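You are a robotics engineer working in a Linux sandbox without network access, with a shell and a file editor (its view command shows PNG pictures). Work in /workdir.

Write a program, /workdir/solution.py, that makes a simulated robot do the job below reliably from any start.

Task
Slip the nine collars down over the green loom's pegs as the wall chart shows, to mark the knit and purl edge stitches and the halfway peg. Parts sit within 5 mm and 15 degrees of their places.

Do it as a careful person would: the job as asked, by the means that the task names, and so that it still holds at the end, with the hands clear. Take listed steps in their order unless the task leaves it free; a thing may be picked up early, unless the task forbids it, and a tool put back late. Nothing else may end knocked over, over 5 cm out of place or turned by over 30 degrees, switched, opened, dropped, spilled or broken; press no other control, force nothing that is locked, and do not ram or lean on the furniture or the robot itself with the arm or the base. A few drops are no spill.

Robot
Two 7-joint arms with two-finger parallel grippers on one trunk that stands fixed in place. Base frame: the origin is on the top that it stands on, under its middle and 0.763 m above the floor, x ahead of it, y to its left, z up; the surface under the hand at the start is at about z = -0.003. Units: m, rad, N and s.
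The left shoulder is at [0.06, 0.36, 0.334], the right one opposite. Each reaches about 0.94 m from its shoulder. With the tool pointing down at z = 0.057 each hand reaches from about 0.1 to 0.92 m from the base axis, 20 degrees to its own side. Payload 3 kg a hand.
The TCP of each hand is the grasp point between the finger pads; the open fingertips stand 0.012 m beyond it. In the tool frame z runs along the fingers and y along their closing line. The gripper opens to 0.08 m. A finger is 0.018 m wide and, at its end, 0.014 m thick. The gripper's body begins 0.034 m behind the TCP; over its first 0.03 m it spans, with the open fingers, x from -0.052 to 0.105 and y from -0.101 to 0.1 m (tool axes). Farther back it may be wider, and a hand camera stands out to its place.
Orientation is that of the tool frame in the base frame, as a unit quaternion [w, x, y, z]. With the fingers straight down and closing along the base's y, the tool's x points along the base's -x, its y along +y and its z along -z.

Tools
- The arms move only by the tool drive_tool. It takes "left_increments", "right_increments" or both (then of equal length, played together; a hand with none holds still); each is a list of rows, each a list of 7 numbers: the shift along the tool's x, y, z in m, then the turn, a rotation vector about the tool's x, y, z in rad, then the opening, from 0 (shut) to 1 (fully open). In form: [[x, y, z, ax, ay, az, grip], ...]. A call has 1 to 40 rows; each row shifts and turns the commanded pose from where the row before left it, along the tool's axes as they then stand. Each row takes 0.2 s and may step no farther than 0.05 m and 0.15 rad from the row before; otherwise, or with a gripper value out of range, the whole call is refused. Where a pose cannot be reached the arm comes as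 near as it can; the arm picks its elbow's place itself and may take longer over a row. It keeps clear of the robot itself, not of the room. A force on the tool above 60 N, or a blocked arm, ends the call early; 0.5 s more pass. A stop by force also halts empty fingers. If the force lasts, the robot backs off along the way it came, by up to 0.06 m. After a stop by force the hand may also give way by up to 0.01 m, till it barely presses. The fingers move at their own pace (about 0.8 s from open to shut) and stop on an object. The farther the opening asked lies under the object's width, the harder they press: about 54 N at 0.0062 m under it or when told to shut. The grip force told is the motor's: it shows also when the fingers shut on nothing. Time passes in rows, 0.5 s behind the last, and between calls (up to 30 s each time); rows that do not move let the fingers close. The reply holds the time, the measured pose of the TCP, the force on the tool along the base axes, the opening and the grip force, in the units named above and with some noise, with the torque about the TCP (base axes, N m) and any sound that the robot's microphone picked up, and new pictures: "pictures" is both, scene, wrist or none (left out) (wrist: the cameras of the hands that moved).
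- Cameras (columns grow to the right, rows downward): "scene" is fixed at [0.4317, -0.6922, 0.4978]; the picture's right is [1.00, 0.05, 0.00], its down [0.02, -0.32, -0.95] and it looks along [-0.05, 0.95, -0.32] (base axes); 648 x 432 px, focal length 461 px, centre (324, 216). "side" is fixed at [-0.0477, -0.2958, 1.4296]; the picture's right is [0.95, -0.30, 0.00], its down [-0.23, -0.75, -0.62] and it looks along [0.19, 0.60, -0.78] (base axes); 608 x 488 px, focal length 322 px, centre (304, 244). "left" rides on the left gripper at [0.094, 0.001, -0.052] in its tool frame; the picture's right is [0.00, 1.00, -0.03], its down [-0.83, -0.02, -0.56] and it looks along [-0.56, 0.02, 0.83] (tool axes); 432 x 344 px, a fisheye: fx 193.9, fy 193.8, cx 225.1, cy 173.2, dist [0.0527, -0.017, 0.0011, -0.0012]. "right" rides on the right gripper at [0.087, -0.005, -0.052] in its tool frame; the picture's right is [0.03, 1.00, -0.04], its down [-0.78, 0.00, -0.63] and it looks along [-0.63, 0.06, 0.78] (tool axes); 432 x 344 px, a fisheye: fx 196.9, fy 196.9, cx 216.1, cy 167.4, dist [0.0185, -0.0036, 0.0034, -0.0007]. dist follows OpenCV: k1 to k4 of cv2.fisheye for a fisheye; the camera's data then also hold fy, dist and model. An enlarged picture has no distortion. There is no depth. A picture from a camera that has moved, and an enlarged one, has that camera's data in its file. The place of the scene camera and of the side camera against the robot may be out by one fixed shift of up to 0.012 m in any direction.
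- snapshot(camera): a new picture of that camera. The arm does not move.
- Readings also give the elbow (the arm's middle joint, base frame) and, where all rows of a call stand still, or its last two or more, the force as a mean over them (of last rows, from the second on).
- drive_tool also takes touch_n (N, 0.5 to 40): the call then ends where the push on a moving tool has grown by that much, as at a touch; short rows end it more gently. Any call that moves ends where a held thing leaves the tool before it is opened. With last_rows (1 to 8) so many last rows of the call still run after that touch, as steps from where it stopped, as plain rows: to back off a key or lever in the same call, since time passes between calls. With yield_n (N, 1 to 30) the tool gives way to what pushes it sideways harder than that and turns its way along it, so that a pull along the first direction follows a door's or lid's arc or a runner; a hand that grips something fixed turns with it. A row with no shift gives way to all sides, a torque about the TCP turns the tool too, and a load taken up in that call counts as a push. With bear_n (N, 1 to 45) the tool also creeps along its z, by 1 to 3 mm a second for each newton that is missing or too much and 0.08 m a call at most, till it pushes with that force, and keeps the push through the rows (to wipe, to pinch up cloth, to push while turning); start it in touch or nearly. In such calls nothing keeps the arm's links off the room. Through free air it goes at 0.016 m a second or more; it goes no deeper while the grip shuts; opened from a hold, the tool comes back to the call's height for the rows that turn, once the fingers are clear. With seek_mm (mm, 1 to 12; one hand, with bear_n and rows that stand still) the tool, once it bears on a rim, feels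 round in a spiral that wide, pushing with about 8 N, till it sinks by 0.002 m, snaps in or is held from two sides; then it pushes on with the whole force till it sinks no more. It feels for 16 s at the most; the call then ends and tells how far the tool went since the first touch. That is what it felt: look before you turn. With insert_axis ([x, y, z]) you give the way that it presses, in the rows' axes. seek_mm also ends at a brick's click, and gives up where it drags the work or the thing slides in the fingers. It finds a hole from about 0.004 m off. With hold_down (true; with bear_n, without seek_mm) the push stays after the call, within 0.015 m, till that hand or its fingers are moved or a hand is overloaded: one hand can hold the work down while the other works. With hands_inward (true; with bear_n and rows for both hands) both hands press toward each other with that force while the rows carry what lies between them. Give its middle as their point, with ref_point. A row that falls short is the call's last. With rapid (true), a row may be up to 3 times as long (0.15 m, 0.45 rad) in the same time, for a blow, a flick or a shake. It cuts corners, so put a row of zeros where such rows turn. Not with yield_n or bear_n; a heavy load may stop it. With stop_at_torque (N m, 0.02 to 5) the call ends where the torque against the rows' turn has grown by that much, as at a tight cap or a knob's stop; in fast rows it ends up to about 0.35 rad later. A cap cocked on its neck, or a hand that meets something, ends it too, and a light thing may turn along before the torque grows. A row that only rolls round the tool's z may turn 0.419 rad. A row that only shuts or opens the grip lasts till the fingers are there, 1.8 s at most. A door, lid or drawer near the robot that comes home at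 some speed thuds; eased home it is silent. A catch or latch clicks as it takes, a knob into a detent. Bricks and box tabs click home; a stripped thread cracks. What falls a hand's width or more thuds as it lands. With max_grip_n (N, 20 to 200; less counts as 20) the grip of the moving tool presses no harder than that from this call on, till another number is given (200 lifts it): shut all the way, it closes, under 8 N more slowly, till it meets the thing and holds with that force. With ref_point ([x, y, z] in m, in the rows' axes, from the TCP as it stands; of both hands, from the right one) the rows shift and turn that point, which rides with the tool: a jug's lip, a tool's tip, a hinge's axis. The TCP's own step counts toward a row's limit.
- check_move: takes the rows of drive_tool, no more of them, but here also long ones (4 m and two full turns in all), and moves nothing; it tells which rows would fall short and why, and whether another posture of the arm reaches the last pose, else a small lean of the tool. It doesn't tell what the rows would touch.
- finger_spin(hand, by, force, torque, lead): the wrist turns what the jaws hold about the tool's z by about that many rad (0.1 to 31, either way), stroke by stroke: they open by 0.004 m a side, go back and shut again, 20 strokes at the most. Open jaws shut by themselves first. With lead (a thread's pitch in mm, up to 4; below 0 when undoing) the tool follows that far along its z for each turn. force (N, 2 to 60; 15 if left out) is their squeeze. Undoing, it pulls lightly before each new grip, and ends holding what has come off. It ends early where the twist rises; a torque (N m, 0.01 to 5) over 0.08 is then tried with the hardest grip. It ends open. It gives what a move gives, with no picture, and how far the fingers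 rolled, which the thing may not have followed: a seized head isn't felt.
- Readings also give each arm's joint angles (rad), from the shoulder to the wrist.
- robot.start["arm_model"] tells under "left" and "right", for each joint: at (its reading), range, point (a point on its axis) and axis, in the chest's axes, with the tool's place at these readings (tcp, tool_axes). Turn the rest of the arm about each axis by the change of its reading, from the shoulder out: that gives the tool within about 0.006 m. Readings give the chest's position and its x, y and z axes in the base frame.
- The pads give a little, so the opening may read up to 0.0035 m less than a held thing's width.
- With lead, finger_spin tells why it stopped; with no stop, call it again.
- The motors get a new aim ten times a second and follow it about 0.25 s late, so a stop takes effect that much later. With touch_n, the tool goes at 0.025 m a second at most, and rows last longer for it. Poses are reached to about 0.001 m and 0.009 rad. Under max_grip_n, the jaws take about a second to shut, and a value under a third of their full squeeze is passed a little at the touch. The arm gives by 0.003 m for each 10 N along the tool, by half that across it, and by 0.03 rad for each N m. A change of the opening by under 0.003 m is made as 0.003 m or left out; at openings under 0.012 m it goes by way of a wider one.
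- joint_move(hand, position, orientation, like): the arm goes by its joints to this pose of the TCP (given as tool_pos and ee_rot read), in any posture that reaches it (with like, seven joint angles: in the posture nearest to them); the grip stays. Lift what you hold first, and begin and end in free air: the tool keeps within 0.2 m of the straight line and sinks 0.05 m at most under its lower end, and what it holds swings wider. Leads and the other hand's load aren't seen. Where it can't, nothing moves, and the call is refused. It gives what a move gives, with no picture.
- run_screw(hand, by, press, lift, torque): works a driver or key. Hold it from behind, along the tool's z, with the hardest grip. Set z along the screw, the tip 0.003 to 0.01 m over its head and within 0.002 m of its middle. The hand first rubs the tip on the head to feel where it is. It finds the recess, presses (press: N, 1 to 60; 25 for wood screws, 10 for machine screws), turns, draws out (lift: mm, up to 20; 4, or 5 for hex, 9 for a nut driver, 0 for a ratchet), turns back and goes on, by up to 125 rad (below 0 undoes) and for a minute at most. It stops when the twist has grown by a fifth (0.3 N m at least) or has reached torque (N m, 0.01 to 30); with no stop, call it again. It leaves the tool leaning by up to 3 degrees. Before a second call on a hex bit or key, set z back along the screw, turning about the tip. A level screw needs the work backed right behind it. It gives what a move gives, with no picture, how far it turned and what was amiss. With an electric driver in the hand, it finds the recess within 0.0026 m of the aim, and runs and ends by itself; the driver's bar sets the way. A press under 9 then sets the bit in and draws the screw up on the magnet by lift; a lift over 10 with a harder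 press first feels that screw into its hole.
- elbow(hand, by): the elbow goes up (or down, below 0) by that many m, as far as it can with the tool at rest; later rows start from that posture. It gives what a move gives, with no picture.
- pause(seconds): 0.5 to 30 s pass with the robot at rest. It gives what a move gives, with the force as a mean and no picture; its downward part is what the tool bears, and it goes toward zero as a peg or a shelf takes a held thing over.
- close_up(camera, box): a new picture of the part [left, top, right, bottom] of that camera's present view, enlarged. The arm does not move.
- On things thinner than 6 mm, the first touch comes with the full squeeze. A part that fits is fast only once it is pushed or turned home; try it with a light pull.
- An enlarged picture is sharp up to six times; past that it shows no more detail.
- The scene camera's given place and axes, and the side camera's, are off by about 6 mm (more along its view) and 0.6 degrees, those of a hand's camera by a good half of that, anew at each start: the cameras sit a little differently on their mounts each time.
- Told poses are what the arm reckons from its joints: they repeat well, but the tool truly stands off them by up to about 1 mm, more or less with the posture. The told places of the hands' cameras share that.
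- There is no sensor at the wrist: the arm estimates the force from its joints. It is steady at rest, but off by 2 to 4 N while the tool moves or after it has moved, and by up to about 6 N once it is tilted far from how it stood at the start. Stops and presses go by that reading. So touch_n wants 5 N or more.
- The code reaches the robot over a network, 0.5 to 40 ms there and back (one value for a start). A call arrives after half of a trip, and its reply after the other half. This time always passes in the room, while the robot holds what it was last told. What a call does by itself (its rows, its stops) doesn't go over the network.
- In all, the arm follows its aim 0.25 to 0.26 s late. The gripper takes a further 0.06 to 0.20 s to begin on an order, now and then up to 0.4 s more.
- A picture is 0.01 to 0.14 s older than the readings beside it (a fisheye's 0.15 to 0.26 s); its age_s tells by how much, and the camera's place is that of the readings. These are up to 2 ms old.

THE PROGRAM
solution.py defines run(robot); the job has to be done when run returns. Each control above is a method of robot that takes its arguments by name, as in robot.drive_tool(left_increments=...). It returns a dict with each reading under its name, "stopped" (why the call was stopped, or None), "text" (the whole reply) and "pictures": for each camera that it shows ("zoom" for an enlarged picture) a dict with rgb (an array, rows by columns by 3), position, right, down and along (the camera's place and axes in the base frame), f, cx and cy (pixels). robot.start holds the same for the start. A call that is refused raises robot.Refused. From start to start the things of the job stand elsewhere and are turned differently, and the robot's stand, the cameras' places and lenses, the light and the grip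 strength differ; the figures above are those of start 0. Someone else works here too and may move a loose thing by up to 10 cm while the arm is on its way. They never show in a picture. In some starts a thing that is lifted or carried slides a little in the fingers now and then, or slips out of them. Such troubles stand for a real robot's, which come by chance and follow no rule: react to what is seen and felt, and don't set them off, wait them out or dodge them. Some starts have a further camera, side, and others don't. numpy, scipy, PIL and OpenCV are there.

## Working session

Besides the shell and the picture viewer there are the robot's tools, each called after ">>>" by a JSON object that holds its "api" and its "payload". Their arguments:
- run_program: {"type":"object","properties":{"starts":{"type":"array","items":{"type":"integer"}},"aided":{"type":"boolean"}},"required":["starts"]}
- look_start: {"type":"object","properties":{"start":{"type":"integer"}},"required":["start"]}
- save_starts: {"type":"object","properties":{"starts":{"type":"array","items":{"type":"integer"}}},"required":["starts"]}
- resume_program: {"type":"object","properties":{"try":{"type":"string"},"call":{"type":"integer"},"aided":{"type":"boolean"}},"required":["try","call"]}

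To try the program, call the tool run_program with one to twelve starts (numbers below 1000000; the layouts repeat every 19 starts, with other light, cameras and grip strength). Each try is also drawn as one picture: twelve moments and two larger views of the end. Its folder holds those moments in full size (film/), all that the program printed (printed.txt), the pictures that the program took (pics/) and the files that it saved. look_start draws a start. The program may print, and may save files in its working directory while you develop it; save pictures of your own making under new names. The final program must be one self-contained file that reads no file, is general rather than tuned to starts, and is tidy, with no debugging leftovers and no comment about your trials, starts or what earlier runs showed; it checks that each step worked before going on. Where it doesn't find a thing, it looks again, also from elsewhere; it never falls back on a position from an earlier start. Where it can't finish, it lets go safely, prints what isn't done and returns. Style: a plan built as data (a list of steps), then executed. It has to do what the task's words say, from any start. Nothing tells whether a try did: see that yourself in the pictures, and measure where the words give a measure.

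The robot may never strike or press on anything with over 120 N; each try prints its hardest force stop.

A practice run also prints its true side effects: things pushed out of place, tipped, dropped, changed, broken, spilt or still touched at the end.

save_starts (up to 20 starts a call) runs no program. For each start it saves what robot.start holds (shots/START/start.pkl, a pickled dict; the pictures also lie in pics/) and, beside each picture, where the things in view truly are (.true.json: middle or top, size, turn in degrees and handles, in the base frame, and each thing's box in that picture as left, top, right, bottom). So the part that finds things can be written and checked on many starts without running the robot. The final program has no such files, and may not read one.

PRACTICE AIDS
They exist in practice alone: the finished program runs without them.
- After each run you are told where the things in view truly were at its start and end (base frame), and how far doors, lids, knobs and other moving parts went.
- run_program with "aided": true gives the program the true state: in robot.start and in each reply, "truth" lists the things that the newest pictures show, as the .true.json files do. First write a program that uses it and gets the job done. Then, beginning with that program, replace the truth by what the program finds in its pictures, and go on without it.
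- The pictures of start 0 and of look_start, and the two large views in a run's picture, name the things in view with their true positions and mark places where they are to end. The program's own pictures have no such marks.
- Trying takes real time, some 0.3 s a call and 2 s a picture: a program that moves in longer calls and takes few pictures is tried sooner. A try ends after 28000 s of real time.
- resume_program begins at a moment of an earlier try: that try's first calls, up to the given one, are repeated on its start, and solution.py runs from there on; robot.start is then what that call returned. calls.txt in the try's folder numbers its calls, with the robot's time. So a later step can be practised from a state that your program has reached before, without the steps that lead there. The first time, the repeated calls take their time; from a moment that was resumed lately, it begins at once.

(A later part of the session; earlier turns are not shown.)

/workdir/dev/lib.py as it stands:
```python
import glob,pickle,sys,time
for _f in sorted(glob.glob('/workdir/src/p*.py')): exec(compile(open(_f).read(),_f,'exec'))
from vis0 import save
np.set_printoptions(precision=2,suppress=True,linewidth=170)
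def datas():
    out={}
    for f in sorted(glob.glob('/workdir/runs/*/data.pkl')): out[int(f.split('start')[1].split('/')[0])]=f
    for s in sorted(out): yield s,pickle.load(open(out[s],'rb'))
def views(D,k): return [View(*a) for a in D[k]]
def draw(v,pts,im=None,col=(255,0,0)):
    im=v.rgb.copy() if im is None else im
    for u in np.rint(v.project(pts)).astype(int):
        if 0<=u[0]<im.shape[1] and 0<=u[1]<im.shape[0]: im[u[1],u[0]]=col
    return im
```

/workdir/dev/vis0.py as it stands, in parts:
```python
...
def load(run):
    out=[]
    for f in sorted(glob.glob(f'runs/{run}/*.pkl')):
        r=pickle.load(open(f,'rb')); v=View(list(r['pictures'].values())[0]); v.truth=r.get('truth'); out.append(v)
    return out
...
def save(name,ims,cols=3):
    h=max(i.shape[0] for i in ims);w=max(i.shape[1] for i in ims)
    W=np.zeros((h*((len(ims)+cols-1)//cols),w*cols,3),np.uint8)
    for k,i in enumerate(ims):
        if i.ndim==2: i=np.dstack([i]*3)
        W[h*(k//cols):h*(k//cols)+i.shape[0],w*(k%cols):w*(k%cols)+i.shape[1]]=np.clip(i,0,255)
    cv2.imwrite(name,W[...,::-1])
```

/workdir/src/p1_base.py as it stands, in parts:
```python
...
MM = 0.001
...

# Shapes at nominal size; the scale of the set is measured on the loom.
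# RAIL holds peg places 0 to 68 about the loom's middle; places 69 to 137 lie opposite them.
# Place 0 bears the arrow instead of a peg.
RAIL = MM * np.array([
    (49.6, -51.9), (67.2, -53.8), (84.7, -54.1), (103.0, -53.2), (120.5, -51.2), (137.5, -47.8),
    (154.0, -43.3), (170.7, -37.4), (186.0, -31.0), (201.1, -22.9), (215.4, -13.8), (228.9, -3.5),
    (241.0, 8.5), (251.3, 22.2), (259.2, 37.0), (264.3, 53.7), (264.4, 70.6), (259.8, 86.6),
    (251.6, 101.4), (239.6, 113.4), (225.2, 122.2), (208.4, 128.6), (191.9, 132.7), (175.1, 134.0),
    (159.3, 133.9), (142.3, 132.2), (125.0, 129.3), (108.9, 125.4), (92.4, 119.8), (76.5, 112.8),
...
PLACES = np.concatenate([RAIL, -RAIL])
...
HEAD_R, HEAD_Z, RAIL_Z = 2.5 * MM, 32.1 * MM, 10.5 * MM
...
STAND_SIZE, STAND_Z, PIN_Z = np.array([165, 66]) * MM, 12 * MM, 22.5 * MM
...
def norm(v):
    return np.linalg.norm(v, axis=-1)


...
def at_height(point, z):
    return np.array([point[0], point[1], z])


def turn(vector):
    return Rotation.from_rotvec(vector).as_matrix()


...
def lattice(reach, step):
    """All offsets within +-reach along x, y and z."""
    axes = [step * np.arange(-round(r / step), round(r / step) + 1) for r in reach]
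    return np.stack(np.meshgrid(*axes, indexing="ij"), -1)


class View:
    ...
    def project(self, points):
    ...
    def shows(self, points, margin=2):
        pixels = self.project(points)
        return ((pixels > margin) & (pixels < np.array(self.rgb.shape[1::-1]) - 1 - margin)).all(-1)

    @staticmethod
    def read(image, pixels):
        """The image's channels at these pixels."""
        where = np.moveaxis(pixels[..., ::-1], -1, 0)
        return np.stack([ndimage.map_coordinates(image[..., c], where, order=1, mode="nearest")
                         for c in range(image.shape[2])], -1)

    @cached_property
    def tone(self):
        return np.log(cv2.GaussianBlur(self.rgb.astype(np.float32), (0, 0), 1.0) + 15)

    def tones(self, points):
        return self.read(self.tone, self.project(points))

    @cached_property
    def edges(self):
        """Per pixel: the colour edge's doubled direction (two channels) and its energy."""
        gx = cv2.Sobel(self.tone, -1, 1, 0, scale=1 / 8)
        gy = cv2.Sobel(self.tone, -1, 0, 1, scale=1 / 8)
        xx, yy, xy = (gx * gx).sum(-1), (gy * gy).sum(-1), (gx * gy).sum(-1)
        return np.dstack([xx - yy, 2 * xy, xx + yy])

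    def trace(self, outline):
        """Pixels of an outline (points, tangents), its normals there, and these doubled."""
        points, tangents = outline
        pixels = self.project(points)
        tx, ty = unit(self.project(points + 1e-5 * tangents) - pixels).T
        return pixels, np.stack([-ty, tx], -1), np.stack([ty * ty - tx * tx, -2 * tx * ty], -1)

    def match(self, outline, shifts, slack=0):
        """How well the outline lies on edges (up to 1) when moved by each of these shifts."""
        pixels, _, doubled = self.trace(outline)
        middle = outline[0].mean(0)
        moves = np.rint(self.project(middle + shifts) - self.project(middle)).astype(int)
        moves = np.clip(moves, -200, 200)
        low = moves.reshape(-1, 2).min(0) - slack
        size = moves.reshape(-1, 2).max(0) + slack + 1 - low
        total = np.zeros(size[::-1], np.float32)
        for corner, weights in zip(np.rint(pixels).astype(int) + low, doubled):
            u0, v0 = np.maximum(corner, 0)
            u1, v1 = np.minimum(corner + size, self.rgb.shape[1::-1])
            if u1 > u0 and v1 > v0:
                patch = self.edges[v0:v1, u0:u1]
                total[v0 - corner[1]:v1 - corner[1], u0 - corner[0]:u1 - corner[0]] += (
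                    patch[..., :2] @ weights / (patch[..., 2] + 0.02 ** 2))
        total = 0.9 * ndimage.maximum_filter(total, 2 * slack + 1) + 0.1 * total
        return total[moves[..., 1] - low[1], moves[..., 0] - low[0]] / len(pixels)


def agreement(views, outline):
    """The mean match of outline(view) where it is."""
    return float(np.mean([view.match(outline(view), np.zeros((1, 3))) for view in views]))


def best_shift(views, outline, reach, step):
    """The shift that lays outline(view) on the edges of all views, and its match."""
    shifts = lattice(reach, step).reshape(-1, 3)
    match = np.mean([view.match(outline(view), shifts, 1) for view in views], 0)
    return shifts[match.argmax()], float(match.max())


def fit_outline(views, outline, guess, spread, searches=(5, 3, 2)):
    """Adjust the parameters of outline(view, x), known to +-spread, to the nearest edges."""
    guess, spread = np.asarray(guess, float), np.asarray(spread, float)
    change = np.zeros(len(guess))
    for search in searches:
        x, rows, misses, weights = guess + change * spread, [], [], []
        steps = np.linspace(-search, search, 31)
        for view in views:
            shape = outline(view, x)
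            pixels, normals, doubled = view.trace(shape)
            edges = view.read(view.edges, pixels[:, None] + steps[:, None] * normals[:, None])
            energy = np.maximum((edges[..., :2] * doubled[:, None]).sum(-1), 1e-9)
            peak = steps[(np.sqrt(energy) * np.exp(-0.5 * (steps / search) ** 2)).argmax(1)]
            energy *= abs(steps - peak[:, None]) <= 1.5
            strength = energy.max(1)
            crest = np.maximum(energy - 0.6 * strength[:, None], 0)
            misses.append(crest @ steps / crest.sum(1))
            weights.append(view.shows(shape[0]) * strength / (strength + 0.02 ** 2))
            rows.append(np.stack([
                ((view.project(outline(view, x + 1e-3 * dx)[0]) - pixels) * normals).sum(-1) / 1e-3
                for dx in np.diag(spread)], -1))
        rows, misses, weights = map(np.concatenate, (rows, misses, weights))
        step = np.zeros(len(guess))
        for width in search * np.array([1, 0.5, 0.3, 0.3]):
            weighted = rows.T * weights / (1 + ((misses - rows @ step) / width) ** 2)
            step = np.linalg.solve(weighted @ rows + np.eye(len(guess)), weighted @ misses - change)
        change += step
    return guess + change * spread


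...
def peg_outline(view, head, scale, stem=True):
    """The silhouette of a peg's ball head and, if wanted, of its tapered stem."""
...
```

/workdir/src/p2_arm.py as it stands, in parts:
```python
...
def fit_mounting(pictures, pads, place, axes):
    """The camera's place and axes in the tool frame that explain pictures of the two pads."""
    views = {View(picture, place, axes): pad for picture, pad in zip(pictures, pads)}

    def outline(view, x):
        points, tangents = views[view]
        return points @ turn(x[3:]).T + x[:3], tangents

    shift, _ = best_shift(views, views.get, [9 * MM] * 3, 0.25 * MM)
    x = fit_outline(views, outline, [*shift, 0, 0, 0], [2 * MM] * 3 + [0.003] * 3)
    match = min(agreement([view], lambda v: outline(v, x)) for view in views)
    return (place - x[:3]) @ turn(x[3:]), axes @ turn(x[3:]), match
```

View /workdir/v/a.png

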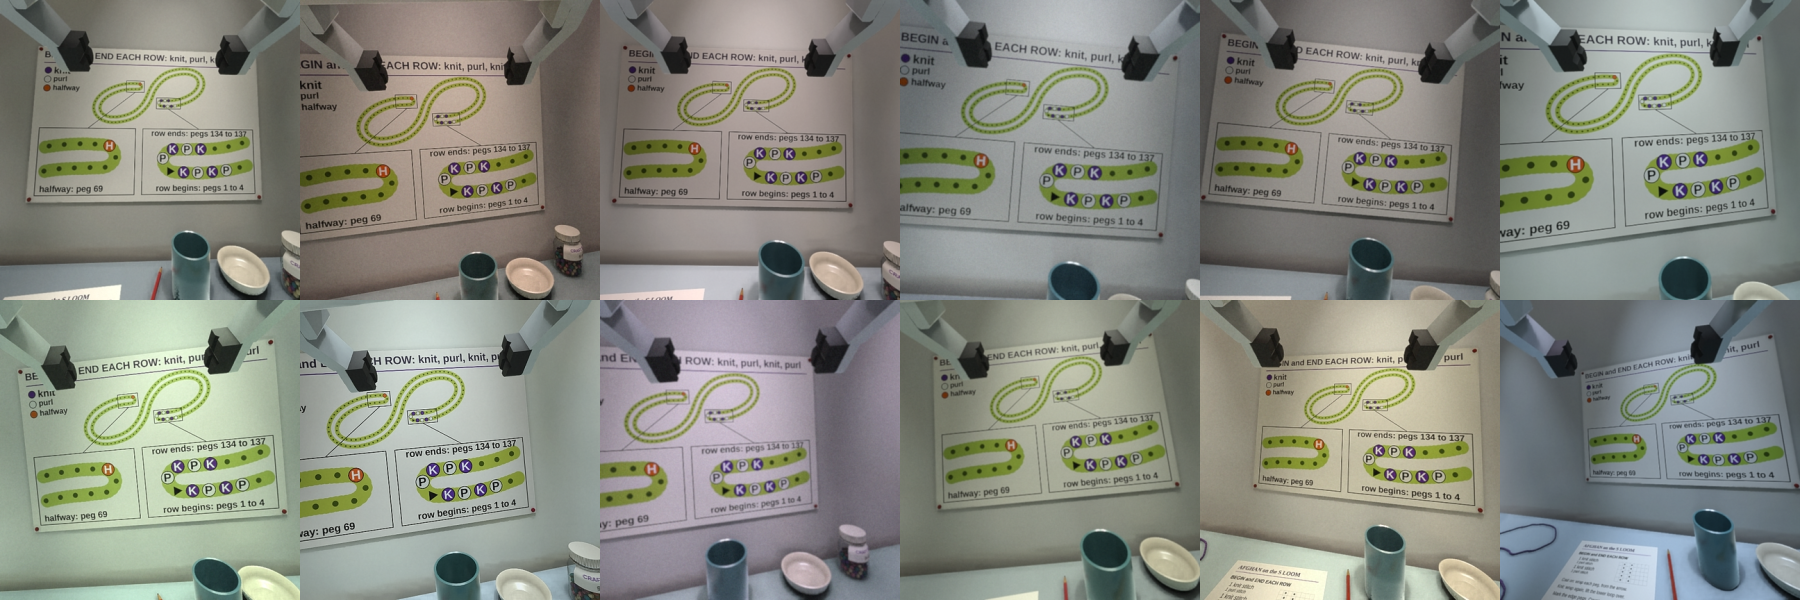

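```bash
cd /workdir; sed -i 's/best_shift(views, views.get, \[9 \* MM\] \* 3, 0.25 \* MM)/best_shift(views, views.get, [15 * MM, 9 * MM, 15 * MM], 0.3 * MM)/' src/p2_arm.py
cat > src/p3_loom.py <<'E'

# ---------------------------------------------------------------- the loom

class Plan:
    """A view laid flat on a level plane, as tones on a regular grid."""

    def __init__(self, view, centre, reach, step):
        self.view, self.step = view, step
        self.points = centre + lattice([*reach, 0], step)[:, :, 0]
        pixels = view.project(self.points).astype(np.float32)
        self.tone = cv2.remap(view.tone, pixels[..., 0], pixels[..., 1], cv2.INTER_LINEAR,
                              borderMode=cv2.BORDER_REPLICATE)
        sight = (self.points - view.place) @ view.tool
        self.seen = view.shows(self.points) & (-sight[..., 0] < 1.2 * sight[..., 2])

    def cells(self, points):
        return np.moveaxis((points - self.points[0, 0])[..., :2] / self.step, -1, 0)


@dataclass
class Loom:
    """Where the loom stands; centre is at the height of the peg heads."""
    centre: np.ndarray
    yaw: float
    scale: float

    @property
    def heads(self):
        return self.centre + self.scale * PLACES @ turn([0, 0, self.yaw])[:, :2].T

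    @property
    def table_z(self):
        return self.centre[2] - HEAD_Z * self.scale

    @property
    def rail_z(self):
        return self.table_z + RAIL_Z * self.scale

    def fitted(self, measured, rescale):
        """The loom that lies best on the measured heads {place: point}."""
        seen = np.array(list(measured.values()))
        model, flat = PLACES[list(measured)] @ [1, 1j], seen[:, :2] @ [1, 1j]
        spread = model - model.mean()
        gain = np.vdot(spread, flat) / np.vdot(spread, spread)
        gain = gain if rescale else gain / abs(gain) * self.scale
        centre = flat.mean() - gain * model.mean()
        return Loom(np.array([centre.real, centre.imag, np.median(seen[:, 2])]),
                    float(np.angle(gain)), float(abs(gain)))

    def around(self, point, reach):
        return [int(i) for i in np.flatnonzero(norm((self.heads - point)[:, :2]) < reach)]


def find_loom(view, table_z):
    """The rough place of the loom in a wide view from above, or None."""
    plan = Plan(view, at_height(view.place, table_z + RAIL_Z), [0.4, 0.55], 2 * MM)
    red, green, blue = np.moveaxis(plan.tone - np.median(plan.tone[plan.seen], 0), -1, 0)
    mask = (plan.seen & (green - blue > 0.35) & (green - red > -0.08)).astype(np.float32)
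    labels, count = ndimage.label(ndimage.maximum_filter(mask, 5))
    if not count:
        return None
    middle = plan.points[labels == np.bincount(labels[labels > 0]).argmax()].mean(0)
    wide, fine = (cv2.GaussianBlur(mask, (0, 0), blur) for blur in (4, 2))

    def cover(image, x, shifts=0.0, order=1):
        rail = Loom(np.array([x[0], x[1], 0]), x[2], x[3]).heads + shifts
        return ndimage.map_coordinates(image, plan.cells(rail), order=order).mean(-1)

    shifts = lattice([0.06, 0.06, 0], 0.0075).reshape(-1, 1, 3)
    guesses = []
    for yaw in np.radians(np.arange(-180, 0, 3)):
        for scale in (0.92, 1.0, 1.08):
            covers = cover(wide, [*middle[:2], yaw, scale], shifts, 0)
            guesses.append((covers.max(), [*(middle + shifts[covers.argmax(), 0])[:2], yaw, scale]))
    x = np.array(max(guesses)[1])
    for image in (wide, fine):
        simplex = np.vstack([x, x + np.diag([0.004, 0.004, 0.02, 0.02])])
        x = optimize.minimize(lambda x: -cover(image, x), x, method="Nelder-Mead",
                              options={"initial_simplex": simplex}).x
    if cover(fine, x) < 0.55 or not 0.8 < x[3] < 1.2:
        return None
    return Loom(np.array([x[0], x[1], table_z + HEAD_Z * x[3]]), x[2], x[3])


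def measure_pegs(views, loom, places, reach):
    """The heads {place: point} of those pegs that all views show, within reach of the loom's."""
    heads, scale = loom.heads, loom.scale
    shifts = lattice(reach, 1 * MM).reshape(-1, 3)
    match = 0
    for view in views:
        for place in places:
            slack = round(0.8 * MM * view.picture["f"] / norm(heads[place] - view.place))
            match = match + view.match(peg_outline(view, heads[place], scale), shifts, slack)
    heads, measured = heads + shifts[match.argmax()], {}
    for place in places:
        shift, match = best_shift(views, lambda view: peg_outline(view, heads[place], scale),
                                  [1.8 * MM, 1.8 * MM, 1.2 * MM], 0.3 * MM)
        head = fit_outline(views, lambda view, x: peg_outline(view, x, scale, stem=False),
                           heads[place] + shift, [1 * MM] * 3, (3, 2))
        if min(agreement([view], lambda v: peg_outline(v, head, scale)) for view in views) > 0.4:
            measured[place] = head
    return measured

E
cat > dev/t2.py <<'E'
from lib import *
res={};LO={}
for s,D in datas():
  lo=D['loom']
  for h in('left','right'):
    t=time.time(); L=find_loom(views(D,'over'+h)[0],-0.003); t=time.time()-t
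    o=[s,h[0],(L.centre-lo['centre'])[:2]*1e3,round(L.scale*.544/lo['size'][0],3)]
    M={}
    for e in(0,69):
        V=views(D,f'end{e}'+h); pl=[i%138 for i in range(e-6,e+6)]
        m=measure_pegs(V,L,pl,[.008,.008,.014]); M.update(m); o.append([i for i in pl if i not in m]); o.append(round(np.median([p[2] for p in m.values()])*1e3,1))
        for i,p in m.items(): res.setdefault('m',[]).append(min(agreement([v],lambda v:peg_outline(v,p,L.scale)) for v in V))
    L=L.fitted(M,True); LO[s,h]=(L.centre,L.yaw,L.scale)
    for i,p in M.items(): res.setdefault(i,[]).append((p-L.heads[i])@turn([0,0,L.yaw])*1e3)
    print(*o,(L.centre-lo['centre'])[:2]*1e3,round(L.scale*.544/lo['size'][0],4),round((L.table_z-lo['foot_top_z'][0])*1e3,1),round((L.centre[2]+HEAD_R*L.scale-lo['foot_top_z'][1])*1e3,1))
print(np.percentile(res.pop('m'),[0,1,5,50]))
for i in (134,135,136,137,1,2,3,4,68,69,70): print(i,np.mean(res[i],0),np.std(res[i],0))
pickle.dump(LO,open('dev/LO.pkl','wb'))
E
time python3 dev/t2.py
```

```text
1 l [-1.93  0.56] 0.976 [0] 26.6 [67, 74] 26.4 [0.55 0.17] 0.9983 0.2 0.0
1 r [-1.94  1.1 ] 0.976 [0] 26.6 [] 26.1 [0.44 0.41] 0.9987 0.1 -0.1
2 l [-1.37  0.98] 0.978 [0] 29.3 [74] 29.5 [ 0.45 -0.24] 0.9977 -0.6 -1.0
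2 r [-1.52 -0.31] 0.98 [0] 29.6 [] 30.2 [ 0.45 -1.16] 0.9966 0.0 -0.4
3 l [-2.18  1.3 ] 0.983 [137, 0] 27.3 [66, 74] 27.2 [-0.24  0.11] 1.0 -0.2 -0.4
3 r [-1.81  1.04] 0.983 [0, 4, 5] 27.3 [] 27.3 [-0.13  0.12] 1.0004 -0.1 -0.3
4 l [-2.06 -0.22] 0.977 [0] 27.1 [63, 74] 27.4 [-0.99 -0.32] 0.9979 -1.0 -1.0
4 r [-0.18 -0.56] 0.977 [0, 5] 27.0 [] 27.5 [ 0.46 -0.06] 0.996 -1.2 -1.2
5 l [-2.21 -0.42] 0.988 [134, 136, 0] 30.6 [64, 74] 29.8 [-0.57 -0.46] 0.9987 -0.5 -0.6
5 r [-1.18  1.82] 0.989 [0] 30.6 [] 30.2 [-0.6  0.3] 0.9966 -0.1 -0.3
6 l [ 1.06 -2.39] 0.985 [0] 26.9 [74] 27.1 [ 1.91 -0.36] 1.0043 0.1 0.4
6 r [-0.42 -1.76] 0.984 [0] 27.3 [63] 27.0 [ 0.6  -0.23] 0.9987 0.4 0.5
8 l [-1.23 -1.3 ] 0.966 [137, 0] 21.6 [74] 22.0 [ 0.98 -0.61] 0.9991 0.2 0.1
8 r [-2.39 -1.66] 0.969 [0, 5] 22.6 [] 22.3 [ 0.06 -0.94] 0.9977 1.1 0.9
9 l [ 0.62 -5.26] 0.968 [0] 25.6 [74] 24.8 [ 0.33 -0.67] 1.0002 -0.1 -0.3
9 r [-2.4  -2.43] 0.972 [0, 4, 5] 24.9 [66, 69] 25.0 [-0.31 -0.52] 0.9983 -0.2 -0.4
10 l [1.03 1.62] 0.978 [0] 29.7 [74] 29.8 [ 0.79 -0.23] 1.0005 0.4 0.5
10 r [0.26 2.89] 0.984 [0] 29.7 [] 29.7 [1.37 0.66] 0.9992 0.3 0.4
12 l [-0.46  1.67] 0.986 [137, 0] 30.4 [] 30.4 [ 0.03 -0.63] 0.9988 -0.3 -0.1
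12 r [-2.04  1.12] 0.989 [0] 30.7 [] 30.7 [-0.35 -1.07] 0.9961 0.0 0.2
13 l [0.93 2.6 ] 0.971 [0] 26.1 [74] 25.7 [ 2.   -0.74] 1.001 -0.3 -0.6
13 r [-2.64  2.76] 0.971 [0] 26.1 [] 25.7 [ 0.09 -0.86] 1.0003 -0.1 -0.4
14 l [-2.01 -1.67] 0.982 [0] 27.6 [] 28.0 [ 0.5  -0.61] 0.9984 -0.8 -0.8Traceback (most recent call last):
  File "/workdir/dev/t2.py", line 7, in <module>
    o=[s,h[0],(L.centre-lo['centre'])[:2]*1e3,round(L.scale*.544/lo['size'][0],3)]
               ^^^^^^^^
AttributeError: 'NoneType' object has no attribute 'centre'

real	0m12.755s
user	0m12.710s
sys	0m0.228s
```

```bash
cd /workdir; cat > dev/t3.py <<'E'
from lib import *
DD=dict(datas()); ims=[]
v=views(DD[14],'overright')[0]; ims.append(v.rgb)
plan = Plan(v, at_height(v.place, 0.007), [0.4, 0.55], 2 * MM); r,g,b=np.moveaxis(plan.tone - np.median(plan.tone[plan.seen], 0), -1, 0)
ims.append(np.dstack([(g-r>-.08)*255,(g-b>.35)*255,plan.seen*100])[:,60:492])
for s,h,e in((5,'left',0),(9,'right',69),(8,'left',0)):
    D=DD[s];L=find_loom(views(D,'over'+h)[0],-0.003);V=views(D,f'end{e}'+h); pl=[i%138 for i in range(e-6,e+6)]
    m=measure_pegs(V,L,pl,[.008,.008,.014]); L=L.fitted(m,True); m=measure_pegs(V,L,pl,[.002]*3); print([i for i in pl if i not in m])
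    for v in V: ims.append(draw(v,np.concatenate([peg_outline(v,p,L.scale)[0] for p in m.values()])))
save('v/a.png',ims,4)
E
python3 dev/t3.py
```

```text
[136, 0]
[]
[137, 0]
```

View /workdir/v/a.png

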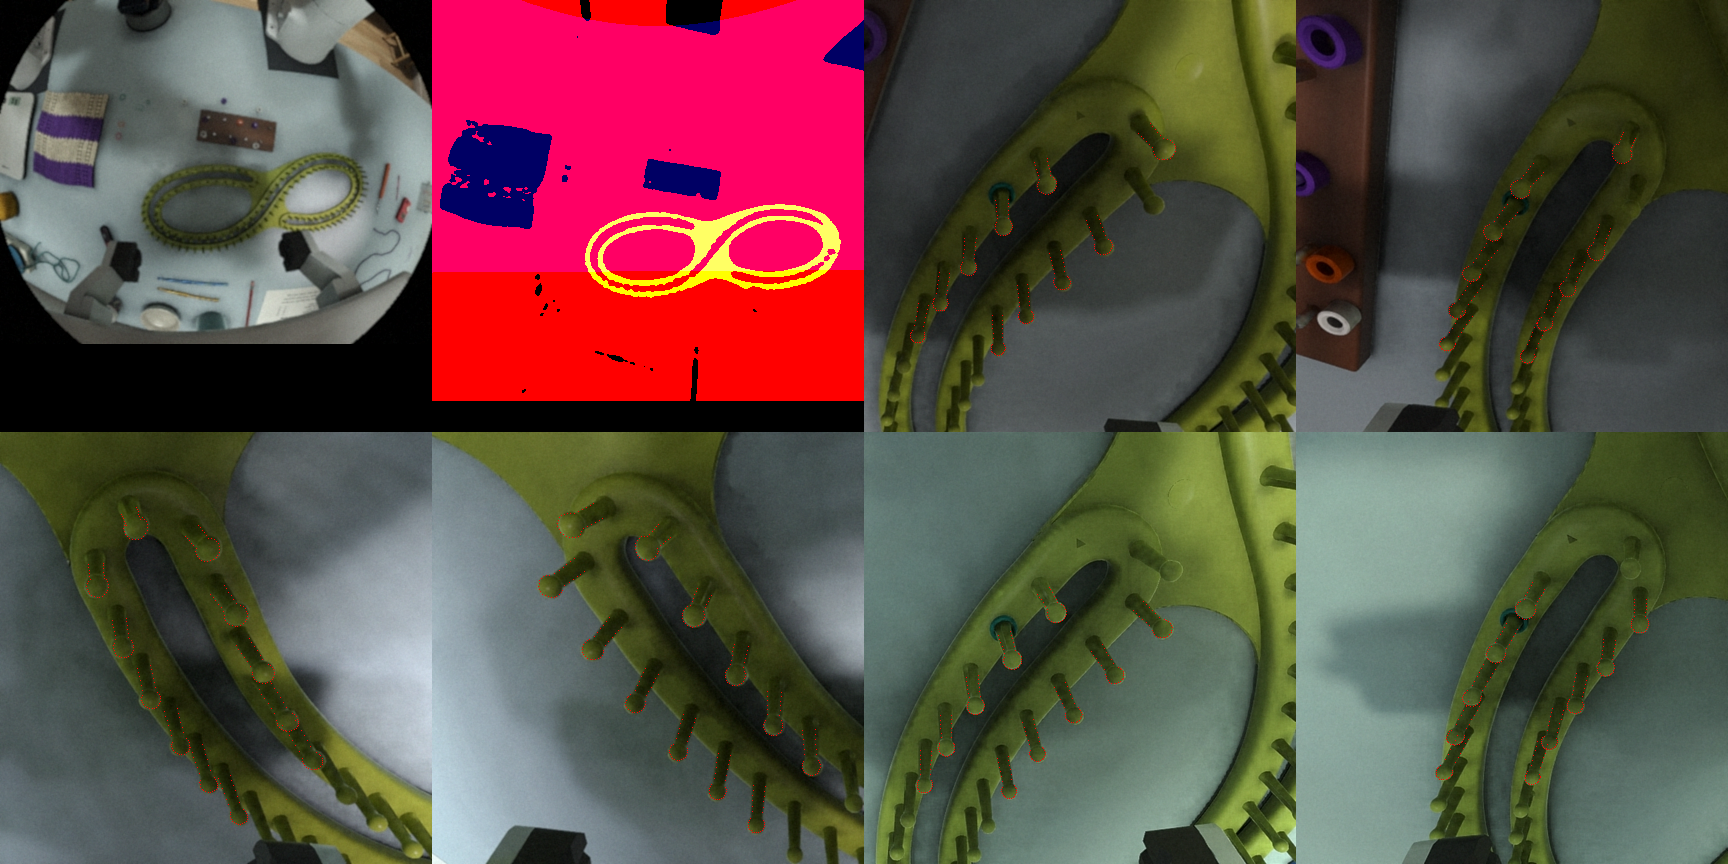

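```bash
cd /workdir; python3 - <<'E'
s=open('src/p1_base.py').read()
s=s.replace('''    def trace(self, outline):''','''    @cached_property
    def grain(self):
        """The edge energy that counts as noise."""
        return 4 * float(np.percentile(self.edges[..., 2], 40)) + 0.007 ** 2

    def trace(self, outline):''').replace("(patch[..., 2] + 0.02 ** 2)","(patch[..., 2] + self.grain)").replace("(strength + 0.02 ** 2)","(strength + 3 * view.grain)")
open('src/p1_base.py','w').write(s)
E
sed -i 's/< 1.2 \* sight/< 2 * sight/' src/p3_loom.py; time python3 dev/t2.py | cut -c1-100 | awk 'NR<=24{printf "%s %s ", $1,$2; s=$0; sub(/^[^]]*\]/,"",s); print substr(s,8,40)} NR>24'
```

```text
1 l [137, 0] 26.6 [67, 74] 26.4 [0.58 0.15] 
1 r [0] 26.4 [] 26.3 [0.43 0.39] 0.9978 0.0 
2 l [0] 29.2 [74] 29.4 [ 0.51 -0.31] 0.9982 
2 r [0, 5] 29.5 [] 30.1 [ 0.45 -1.11] 0.9966
3 l [0] 27.4 [66, 74] 27.2 [-0.2   0.11] 0.9
3 r [0, 4, 5] 27.3 [] 27.3 [-0.15  0.12] 1.0
4 l [0] 27.8 [63, 74] 27.4 [-0.97 -0.3 ] 0.9
4 r [0, 4, 5] 27.0 [] 27.0 [ 0.47 -0.04] 0.9
5 l [133, 134, 135, 136, 0] 30.6 [64, 74] 29
5 r [0] 30.4 [] 30.3 [-0.61  0.31] 0.9968 -0
6 l [0] 26.9 [67, 74] 27.0 [ 1.89 -0.38] 1.0
6 r [0, 4] 27.2 [63] 27.0 [ 0.61 -0.22] 0.99
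8 l [137, 0] 21.6 [64, 74] 21.6 [ 0.99 -0.61
8 r 0, 4, 5] 22.7 [] 22.4 [ 0.07 -0.94] 0.99
9 l [0] 25.6 [74] 24.7 [ 0.35 -0.68] 1.0003 
9 r [135, 0, 3, 4, 5] 24.7 [66] 25.3 [-0.3  
10 l 0] 29.7 [73, 74] 29.9 [ 0.81 -0.26] 1.00
10 r [0] 29.6 [] 29.7 [1.38 0.67] 0.9992 0.3 
12 l [133, 137, 0] 30.4 [64] 30.4 [ 0.06 -0.6
12 r [0, 4, 5] 30.6 [] 30.7 [-0.32 -1.02] 0.9
13 l [0] 26.0 [74] 25.7 [ 2.01 -0.73] 1.001 -
13 r [0, 5] 26.2 [] 25.7 [ 0.1  -0.85] 1.0003
14 l [0] 27.7 [] 27.9 [ 0.51 -0.61] 0.9986 -0
14 r [135, 0, 4, 5] 28.1 [] 28.6 [0.88 0.1 ] 
[0.4  0.41 0.44 0.67]
134 [-0.37 -0.2  -0.31] [0.22 0.24 0.39]
135 [ 0.15  0.13 -0.51] [0.18 0.33 0.52]
136 [-0.02  0.35 -0.65] [0.29 0.27 0.57]
137 [-0.08  0.57  0.08] [0.25 0.28 0.41]
1 [0.18 0.21 0.42] [0.19 0.21 0.45]
2 [ 0.15 -0.07  0.58] [0.16 0.17 0.27]
3 [-0.14 -0.04  0.51] [0.22 0.2  0.35]
4 [0.09 0.02 0.2 ] [0.22 0.14 0.33]
68 [-0.07  0.4  -0.21] [0.18 0.31 0.41]
69 [-0.22 -0.1  -0.22] [0.15 0.21 0.24]
70 [ 0.19 -0.14 -0.22] [0.31 0.19 0.39]
real	0m16.386s
user	0m16.082s
sys	0m0.367s
```

```bash
cd /workdir; cat > dev/t4.py <<'E'
from lib import *
import lib
LO=pickle.load(open('dev/LO.pkl','rb')); DD=dict(datas())
def variant(s1,s2,k,e0):
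    def edges(self):
        rgb=self.rgb.astype(np.float32); y=rgb.mean(-1,keepdims=True)
        ch=np.dstack([cv2.GaussianBlur(y,(0,0),s1)*3**.5,cv2.GaussianBlur(rgb-y,(0,0),s2)*1.5]); lv=cv2.GaussianBlur(y,(0,0),3)[...,None]+15
        gx=cv2.Sobel(ch,-1,1,0,scale=1/8)/lv;gy=cv2.Sobel(ch,-1,0,1,scale=1/8)/lv
        xx, yy, xy = (gx * gx).sum(-1), (gy * gy).sum(-1), (gx * gy).sum(-1)
        return np.dstack([xx - yy, 2 * xy, xx + yy])
    res={};miss=0;z=[];tr=[];gr=[]
    for (s,h),l in LO.items():
        L=Loom(*l); V=views(DD[s],'end0'+h)
        for v in V:
            if s1: v.edges=edges(v)
            v.grain=k*np.percentile(v.edges[...,2],40)+e0**2; gr.append(v.grain**.5)
        pl=[133,134,135,136,137,1,2,3]; m=measure_pegs(V,L,pl,[.002]*3); miss+=len(pl)-len(m); L=L.fitted(m,False)
        for i,p in m.items(): res.setdefault(i,[]).append((p-L.heads[i])@turn([0,0,L.yaw])*1e3)
        f=lambda i:best_shift(V,lambda v:peg_outline(v,L.heads[i],L.scale),[.0012]*3,.0003)[1]
        z.append(f(0)); tr+=[f(i) for i in pl]
    print(s1,s2,k,e0,'miss',miss,np.mean([np.std(r,0) for r in res.values()],0),'false',round(max(z),2),'true',np.percentile(tr,[0,5,50]),np.percentile(gr,[0,50,100])*100)
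for a in((0,0,0,.02),(1,2,0,.02),(1,2,2,.008),(1.3,2,2,.008),(.8,2,2,.008),(1,2,1,.005)): variant(*a)
E
time python3 dev/t4.py
```

```text
0 0 0 0.02 miss 4 [0.17 0.18 0.41] false 0.29 true [0.63 0.68 0.8 ] [2. 2. 2.]
1 2 0 0.02 miss 6 [0.17 0.18 0.44] false 0.25 true [0.61 0.68 0.79] [2. 2. 2.]
1 2 2 0.008 miss 5 [0.17 0.18 0.41] false 0.22 true [0.6  0.66 0.77] [1.54 2.74 3.9 ]
1.3 2 2 0.008 miss 9 [0.18 0.2  0.47] false 0.24 true [0.52 0.66 0.77] [1.47 2.44 3.37]
0.8 2 2 0.008 miss 3 [0.16 0.17 0.39] false 0.23 true [0.62 0.65 0.77] [1.62 3.04 4.39]
1 2 1 0.005 miss 4 [0.17 0.18 0.43] false 0.26 true [0.62 0.68 0.79] [1.06 1.92 2.75]
real	0m14.122s
user	0m13.576s
sys	0m0.739s
```

```bash
cd /workdir; python3 - <<'E'
s=open('src/p1_base.py').read()
a=s.index("    @cached_property\n    def grain");b=s.index("    def trace")
s=(s[:a]+s[b:]).replace("self.grain","GRAIN").replace("3 * view.grain","GRAIN").replace("\n\n# Shapes at","\nGRAIN = 0.02 ** 2  # edge energy that counts as picture noise\n\n# Shapes at")
open('src/p1_base.py','w').write(s)
s=open('src/p3_loom.py').read()
s=s.replace("""        if min(agreement([view], lambda v: peg_outline(v, head, scale)) for view in views) > 0.4:
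""","""        worst = min(agreement([view], lambda v: peg_outline(v, head, scale)) for view in views)
        if match > 0.5 and worst > 0.3:
""")
open('src/p3_loom.py','w').write(s)
E
cat > dev/t5.py <<'E'
from lib import *
import textwrap,re
LO=pickle.load(open('dev/LO.pkl','rb')); DD=dict(datas()); res={}
for (s,h),l in LO.items():
    L=Loom(*l)
    for e in (0,69):
        m=measure_pegs(views(DD[s],f'end{e}'+h),L,[i%138 for i in range(e-7,e+7)],[.002]*3); z=np.median([p[2] for p in m.values()])
        for i,p in m.items(): res.setdefault(i,[]).append((p-L.heads[i])@turn([0,0,L.yaw])/L.scale)
R=RAIL.copy()
for i in list(range(131,138))+[1,2,3,4,5,6,69]:
    if len(res.get(i,[]))>5: R[i%69]+=np.median(res[i],0)[:2]*(1 if i<69 else -1)
t=textwrap.fill(', '.join('(%.1f,_%.1f)'%tuple(p) for p in R*1e3),100,initial_indent='    ',subsequent_indent='    ').replace('_',' ')
s=open('src/p1_base.py').read(); a=s.index('RAIL = MM * np.array([\n')+23; b=s.index('])\nPLACES'); open('src/p1_base.py','w').write(s[:a]+t+s[b:])
save('v/a.png',[views(DD[s],'tile'+h)[k].rgb for s,h,k in((9,'left',1),(9,'right',1),(8,'left',0),(8,'right',0),(14,'left',0),(5,'right',0),(3,'left',0),(6,'right',1))],4)
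E
time python3 dev/t5.py
```

```text
real	0m5.622s
user	0m5.474s
sys	0m0.348s
```

View /workdir/v/a.png

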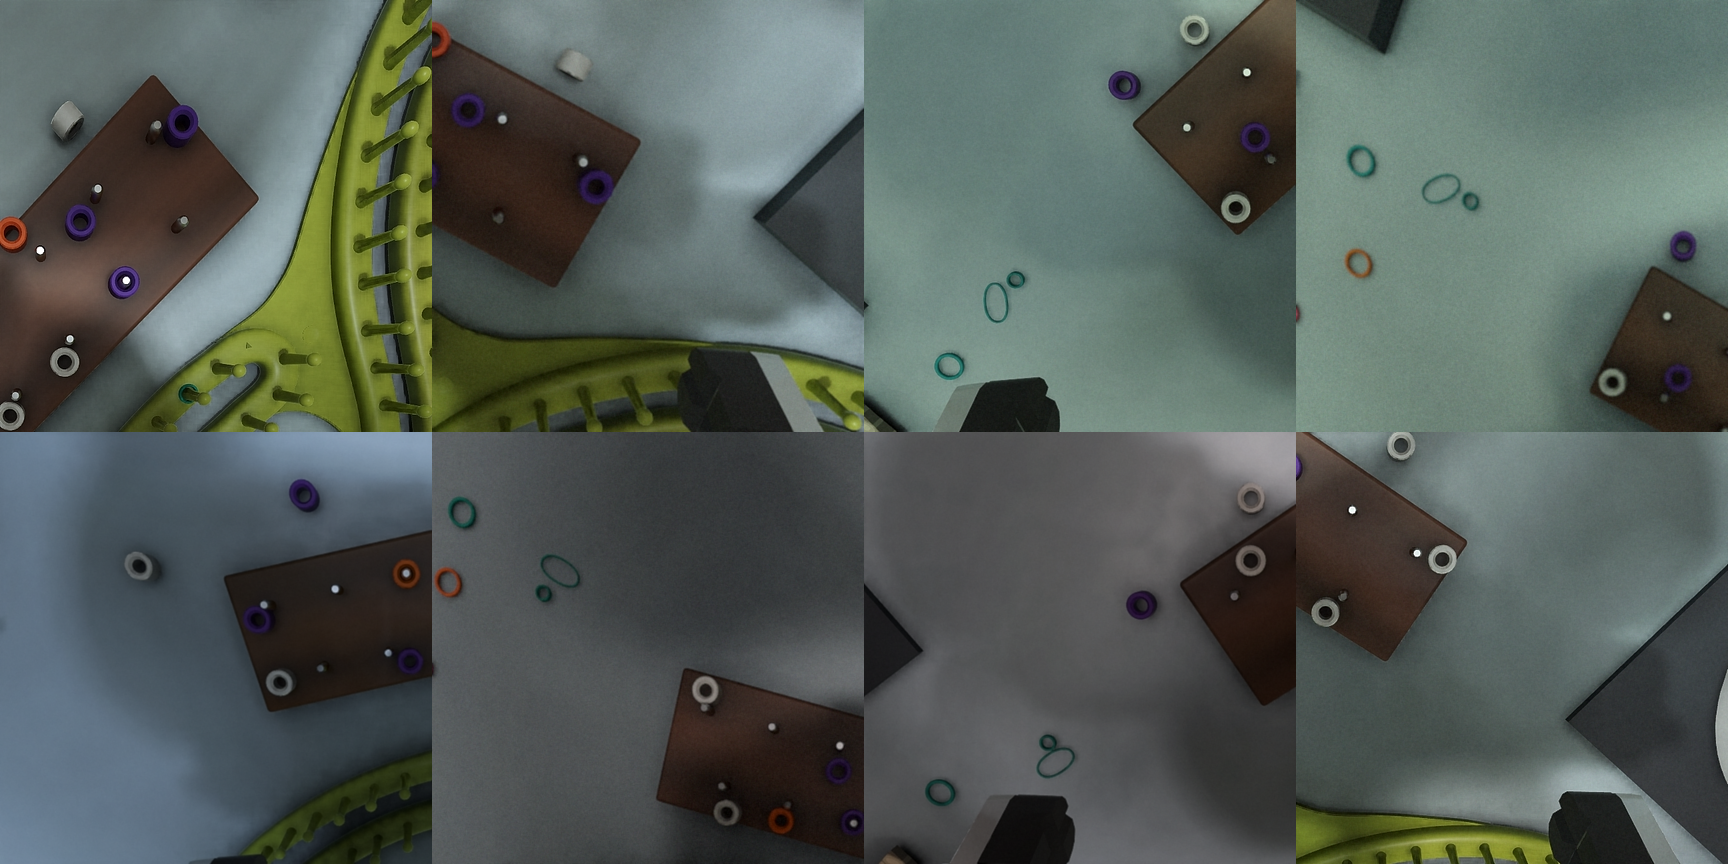

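```bash
cd /workdir; cat > dev/t6.py <<'E'
from lib import *
LO=pickle.load(open('dev/LO.pkl','rb')); ims=[]
for s,D in datas():
    st=[t for t in D['truth'] if t['name']=='collar stand'][0]; L=Loom(*LO[s,'left']); k=L.scale
    print(s,np.array(st['size'])/k*1e3,[round((t['foot_top_z'][0]-st['foot_top_z'][0])/k*1e3,1) for t in D['truth'] if 'halfway' in t['name']],sum('peg collar' in t['name'] for t in D['truth']),end='; ')
    P=at_height(st['centre'],L.table_z+PIN_Z*k)+k*lattice([.04,.09,0],.0004)[:,:,0]@turn([0,0,np.radians(st['yaw']+90)]).T
    acc=0;n=0
    for v in views(D,'tileleft')+views(D,'tileright'):
        w=v.shows(P)[...,None]; acc=acc+v.tones(P)*w;n=n+w
    ims.append((np.exp(acc/np.maximum(n,1))-15)*1.6)
save('v/a.png',ims,3)
E
time python3 dev/t6.py
```

```text
1 [164.59  66.45  22.49] [] 1; 2 [165.14  66.06  22.34] [] 6; 3 [164.48  66.43  22.14] [] 2; 4 [164.45  66.36  23.08] [11.5] 5; 5 [164.08  66.26  22.09] [] 0; 6 [164.12  65.44  22.53] [] 1; 8 [164.47  66.4   22.47] [] 2; 9 [164.37  65.75  22.54] [] 1; 10 [164.01  66.16  22.37] [12.1] 9; 12 [164.67  66.68  22.23] [] 3; 13 [164.23  65.69  22.89] [] 2; 14 [164.29  65.93  22.7 ] [] 0; 
real	0m0.970s
user	0m1.135s
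sys	0m0.036s
```

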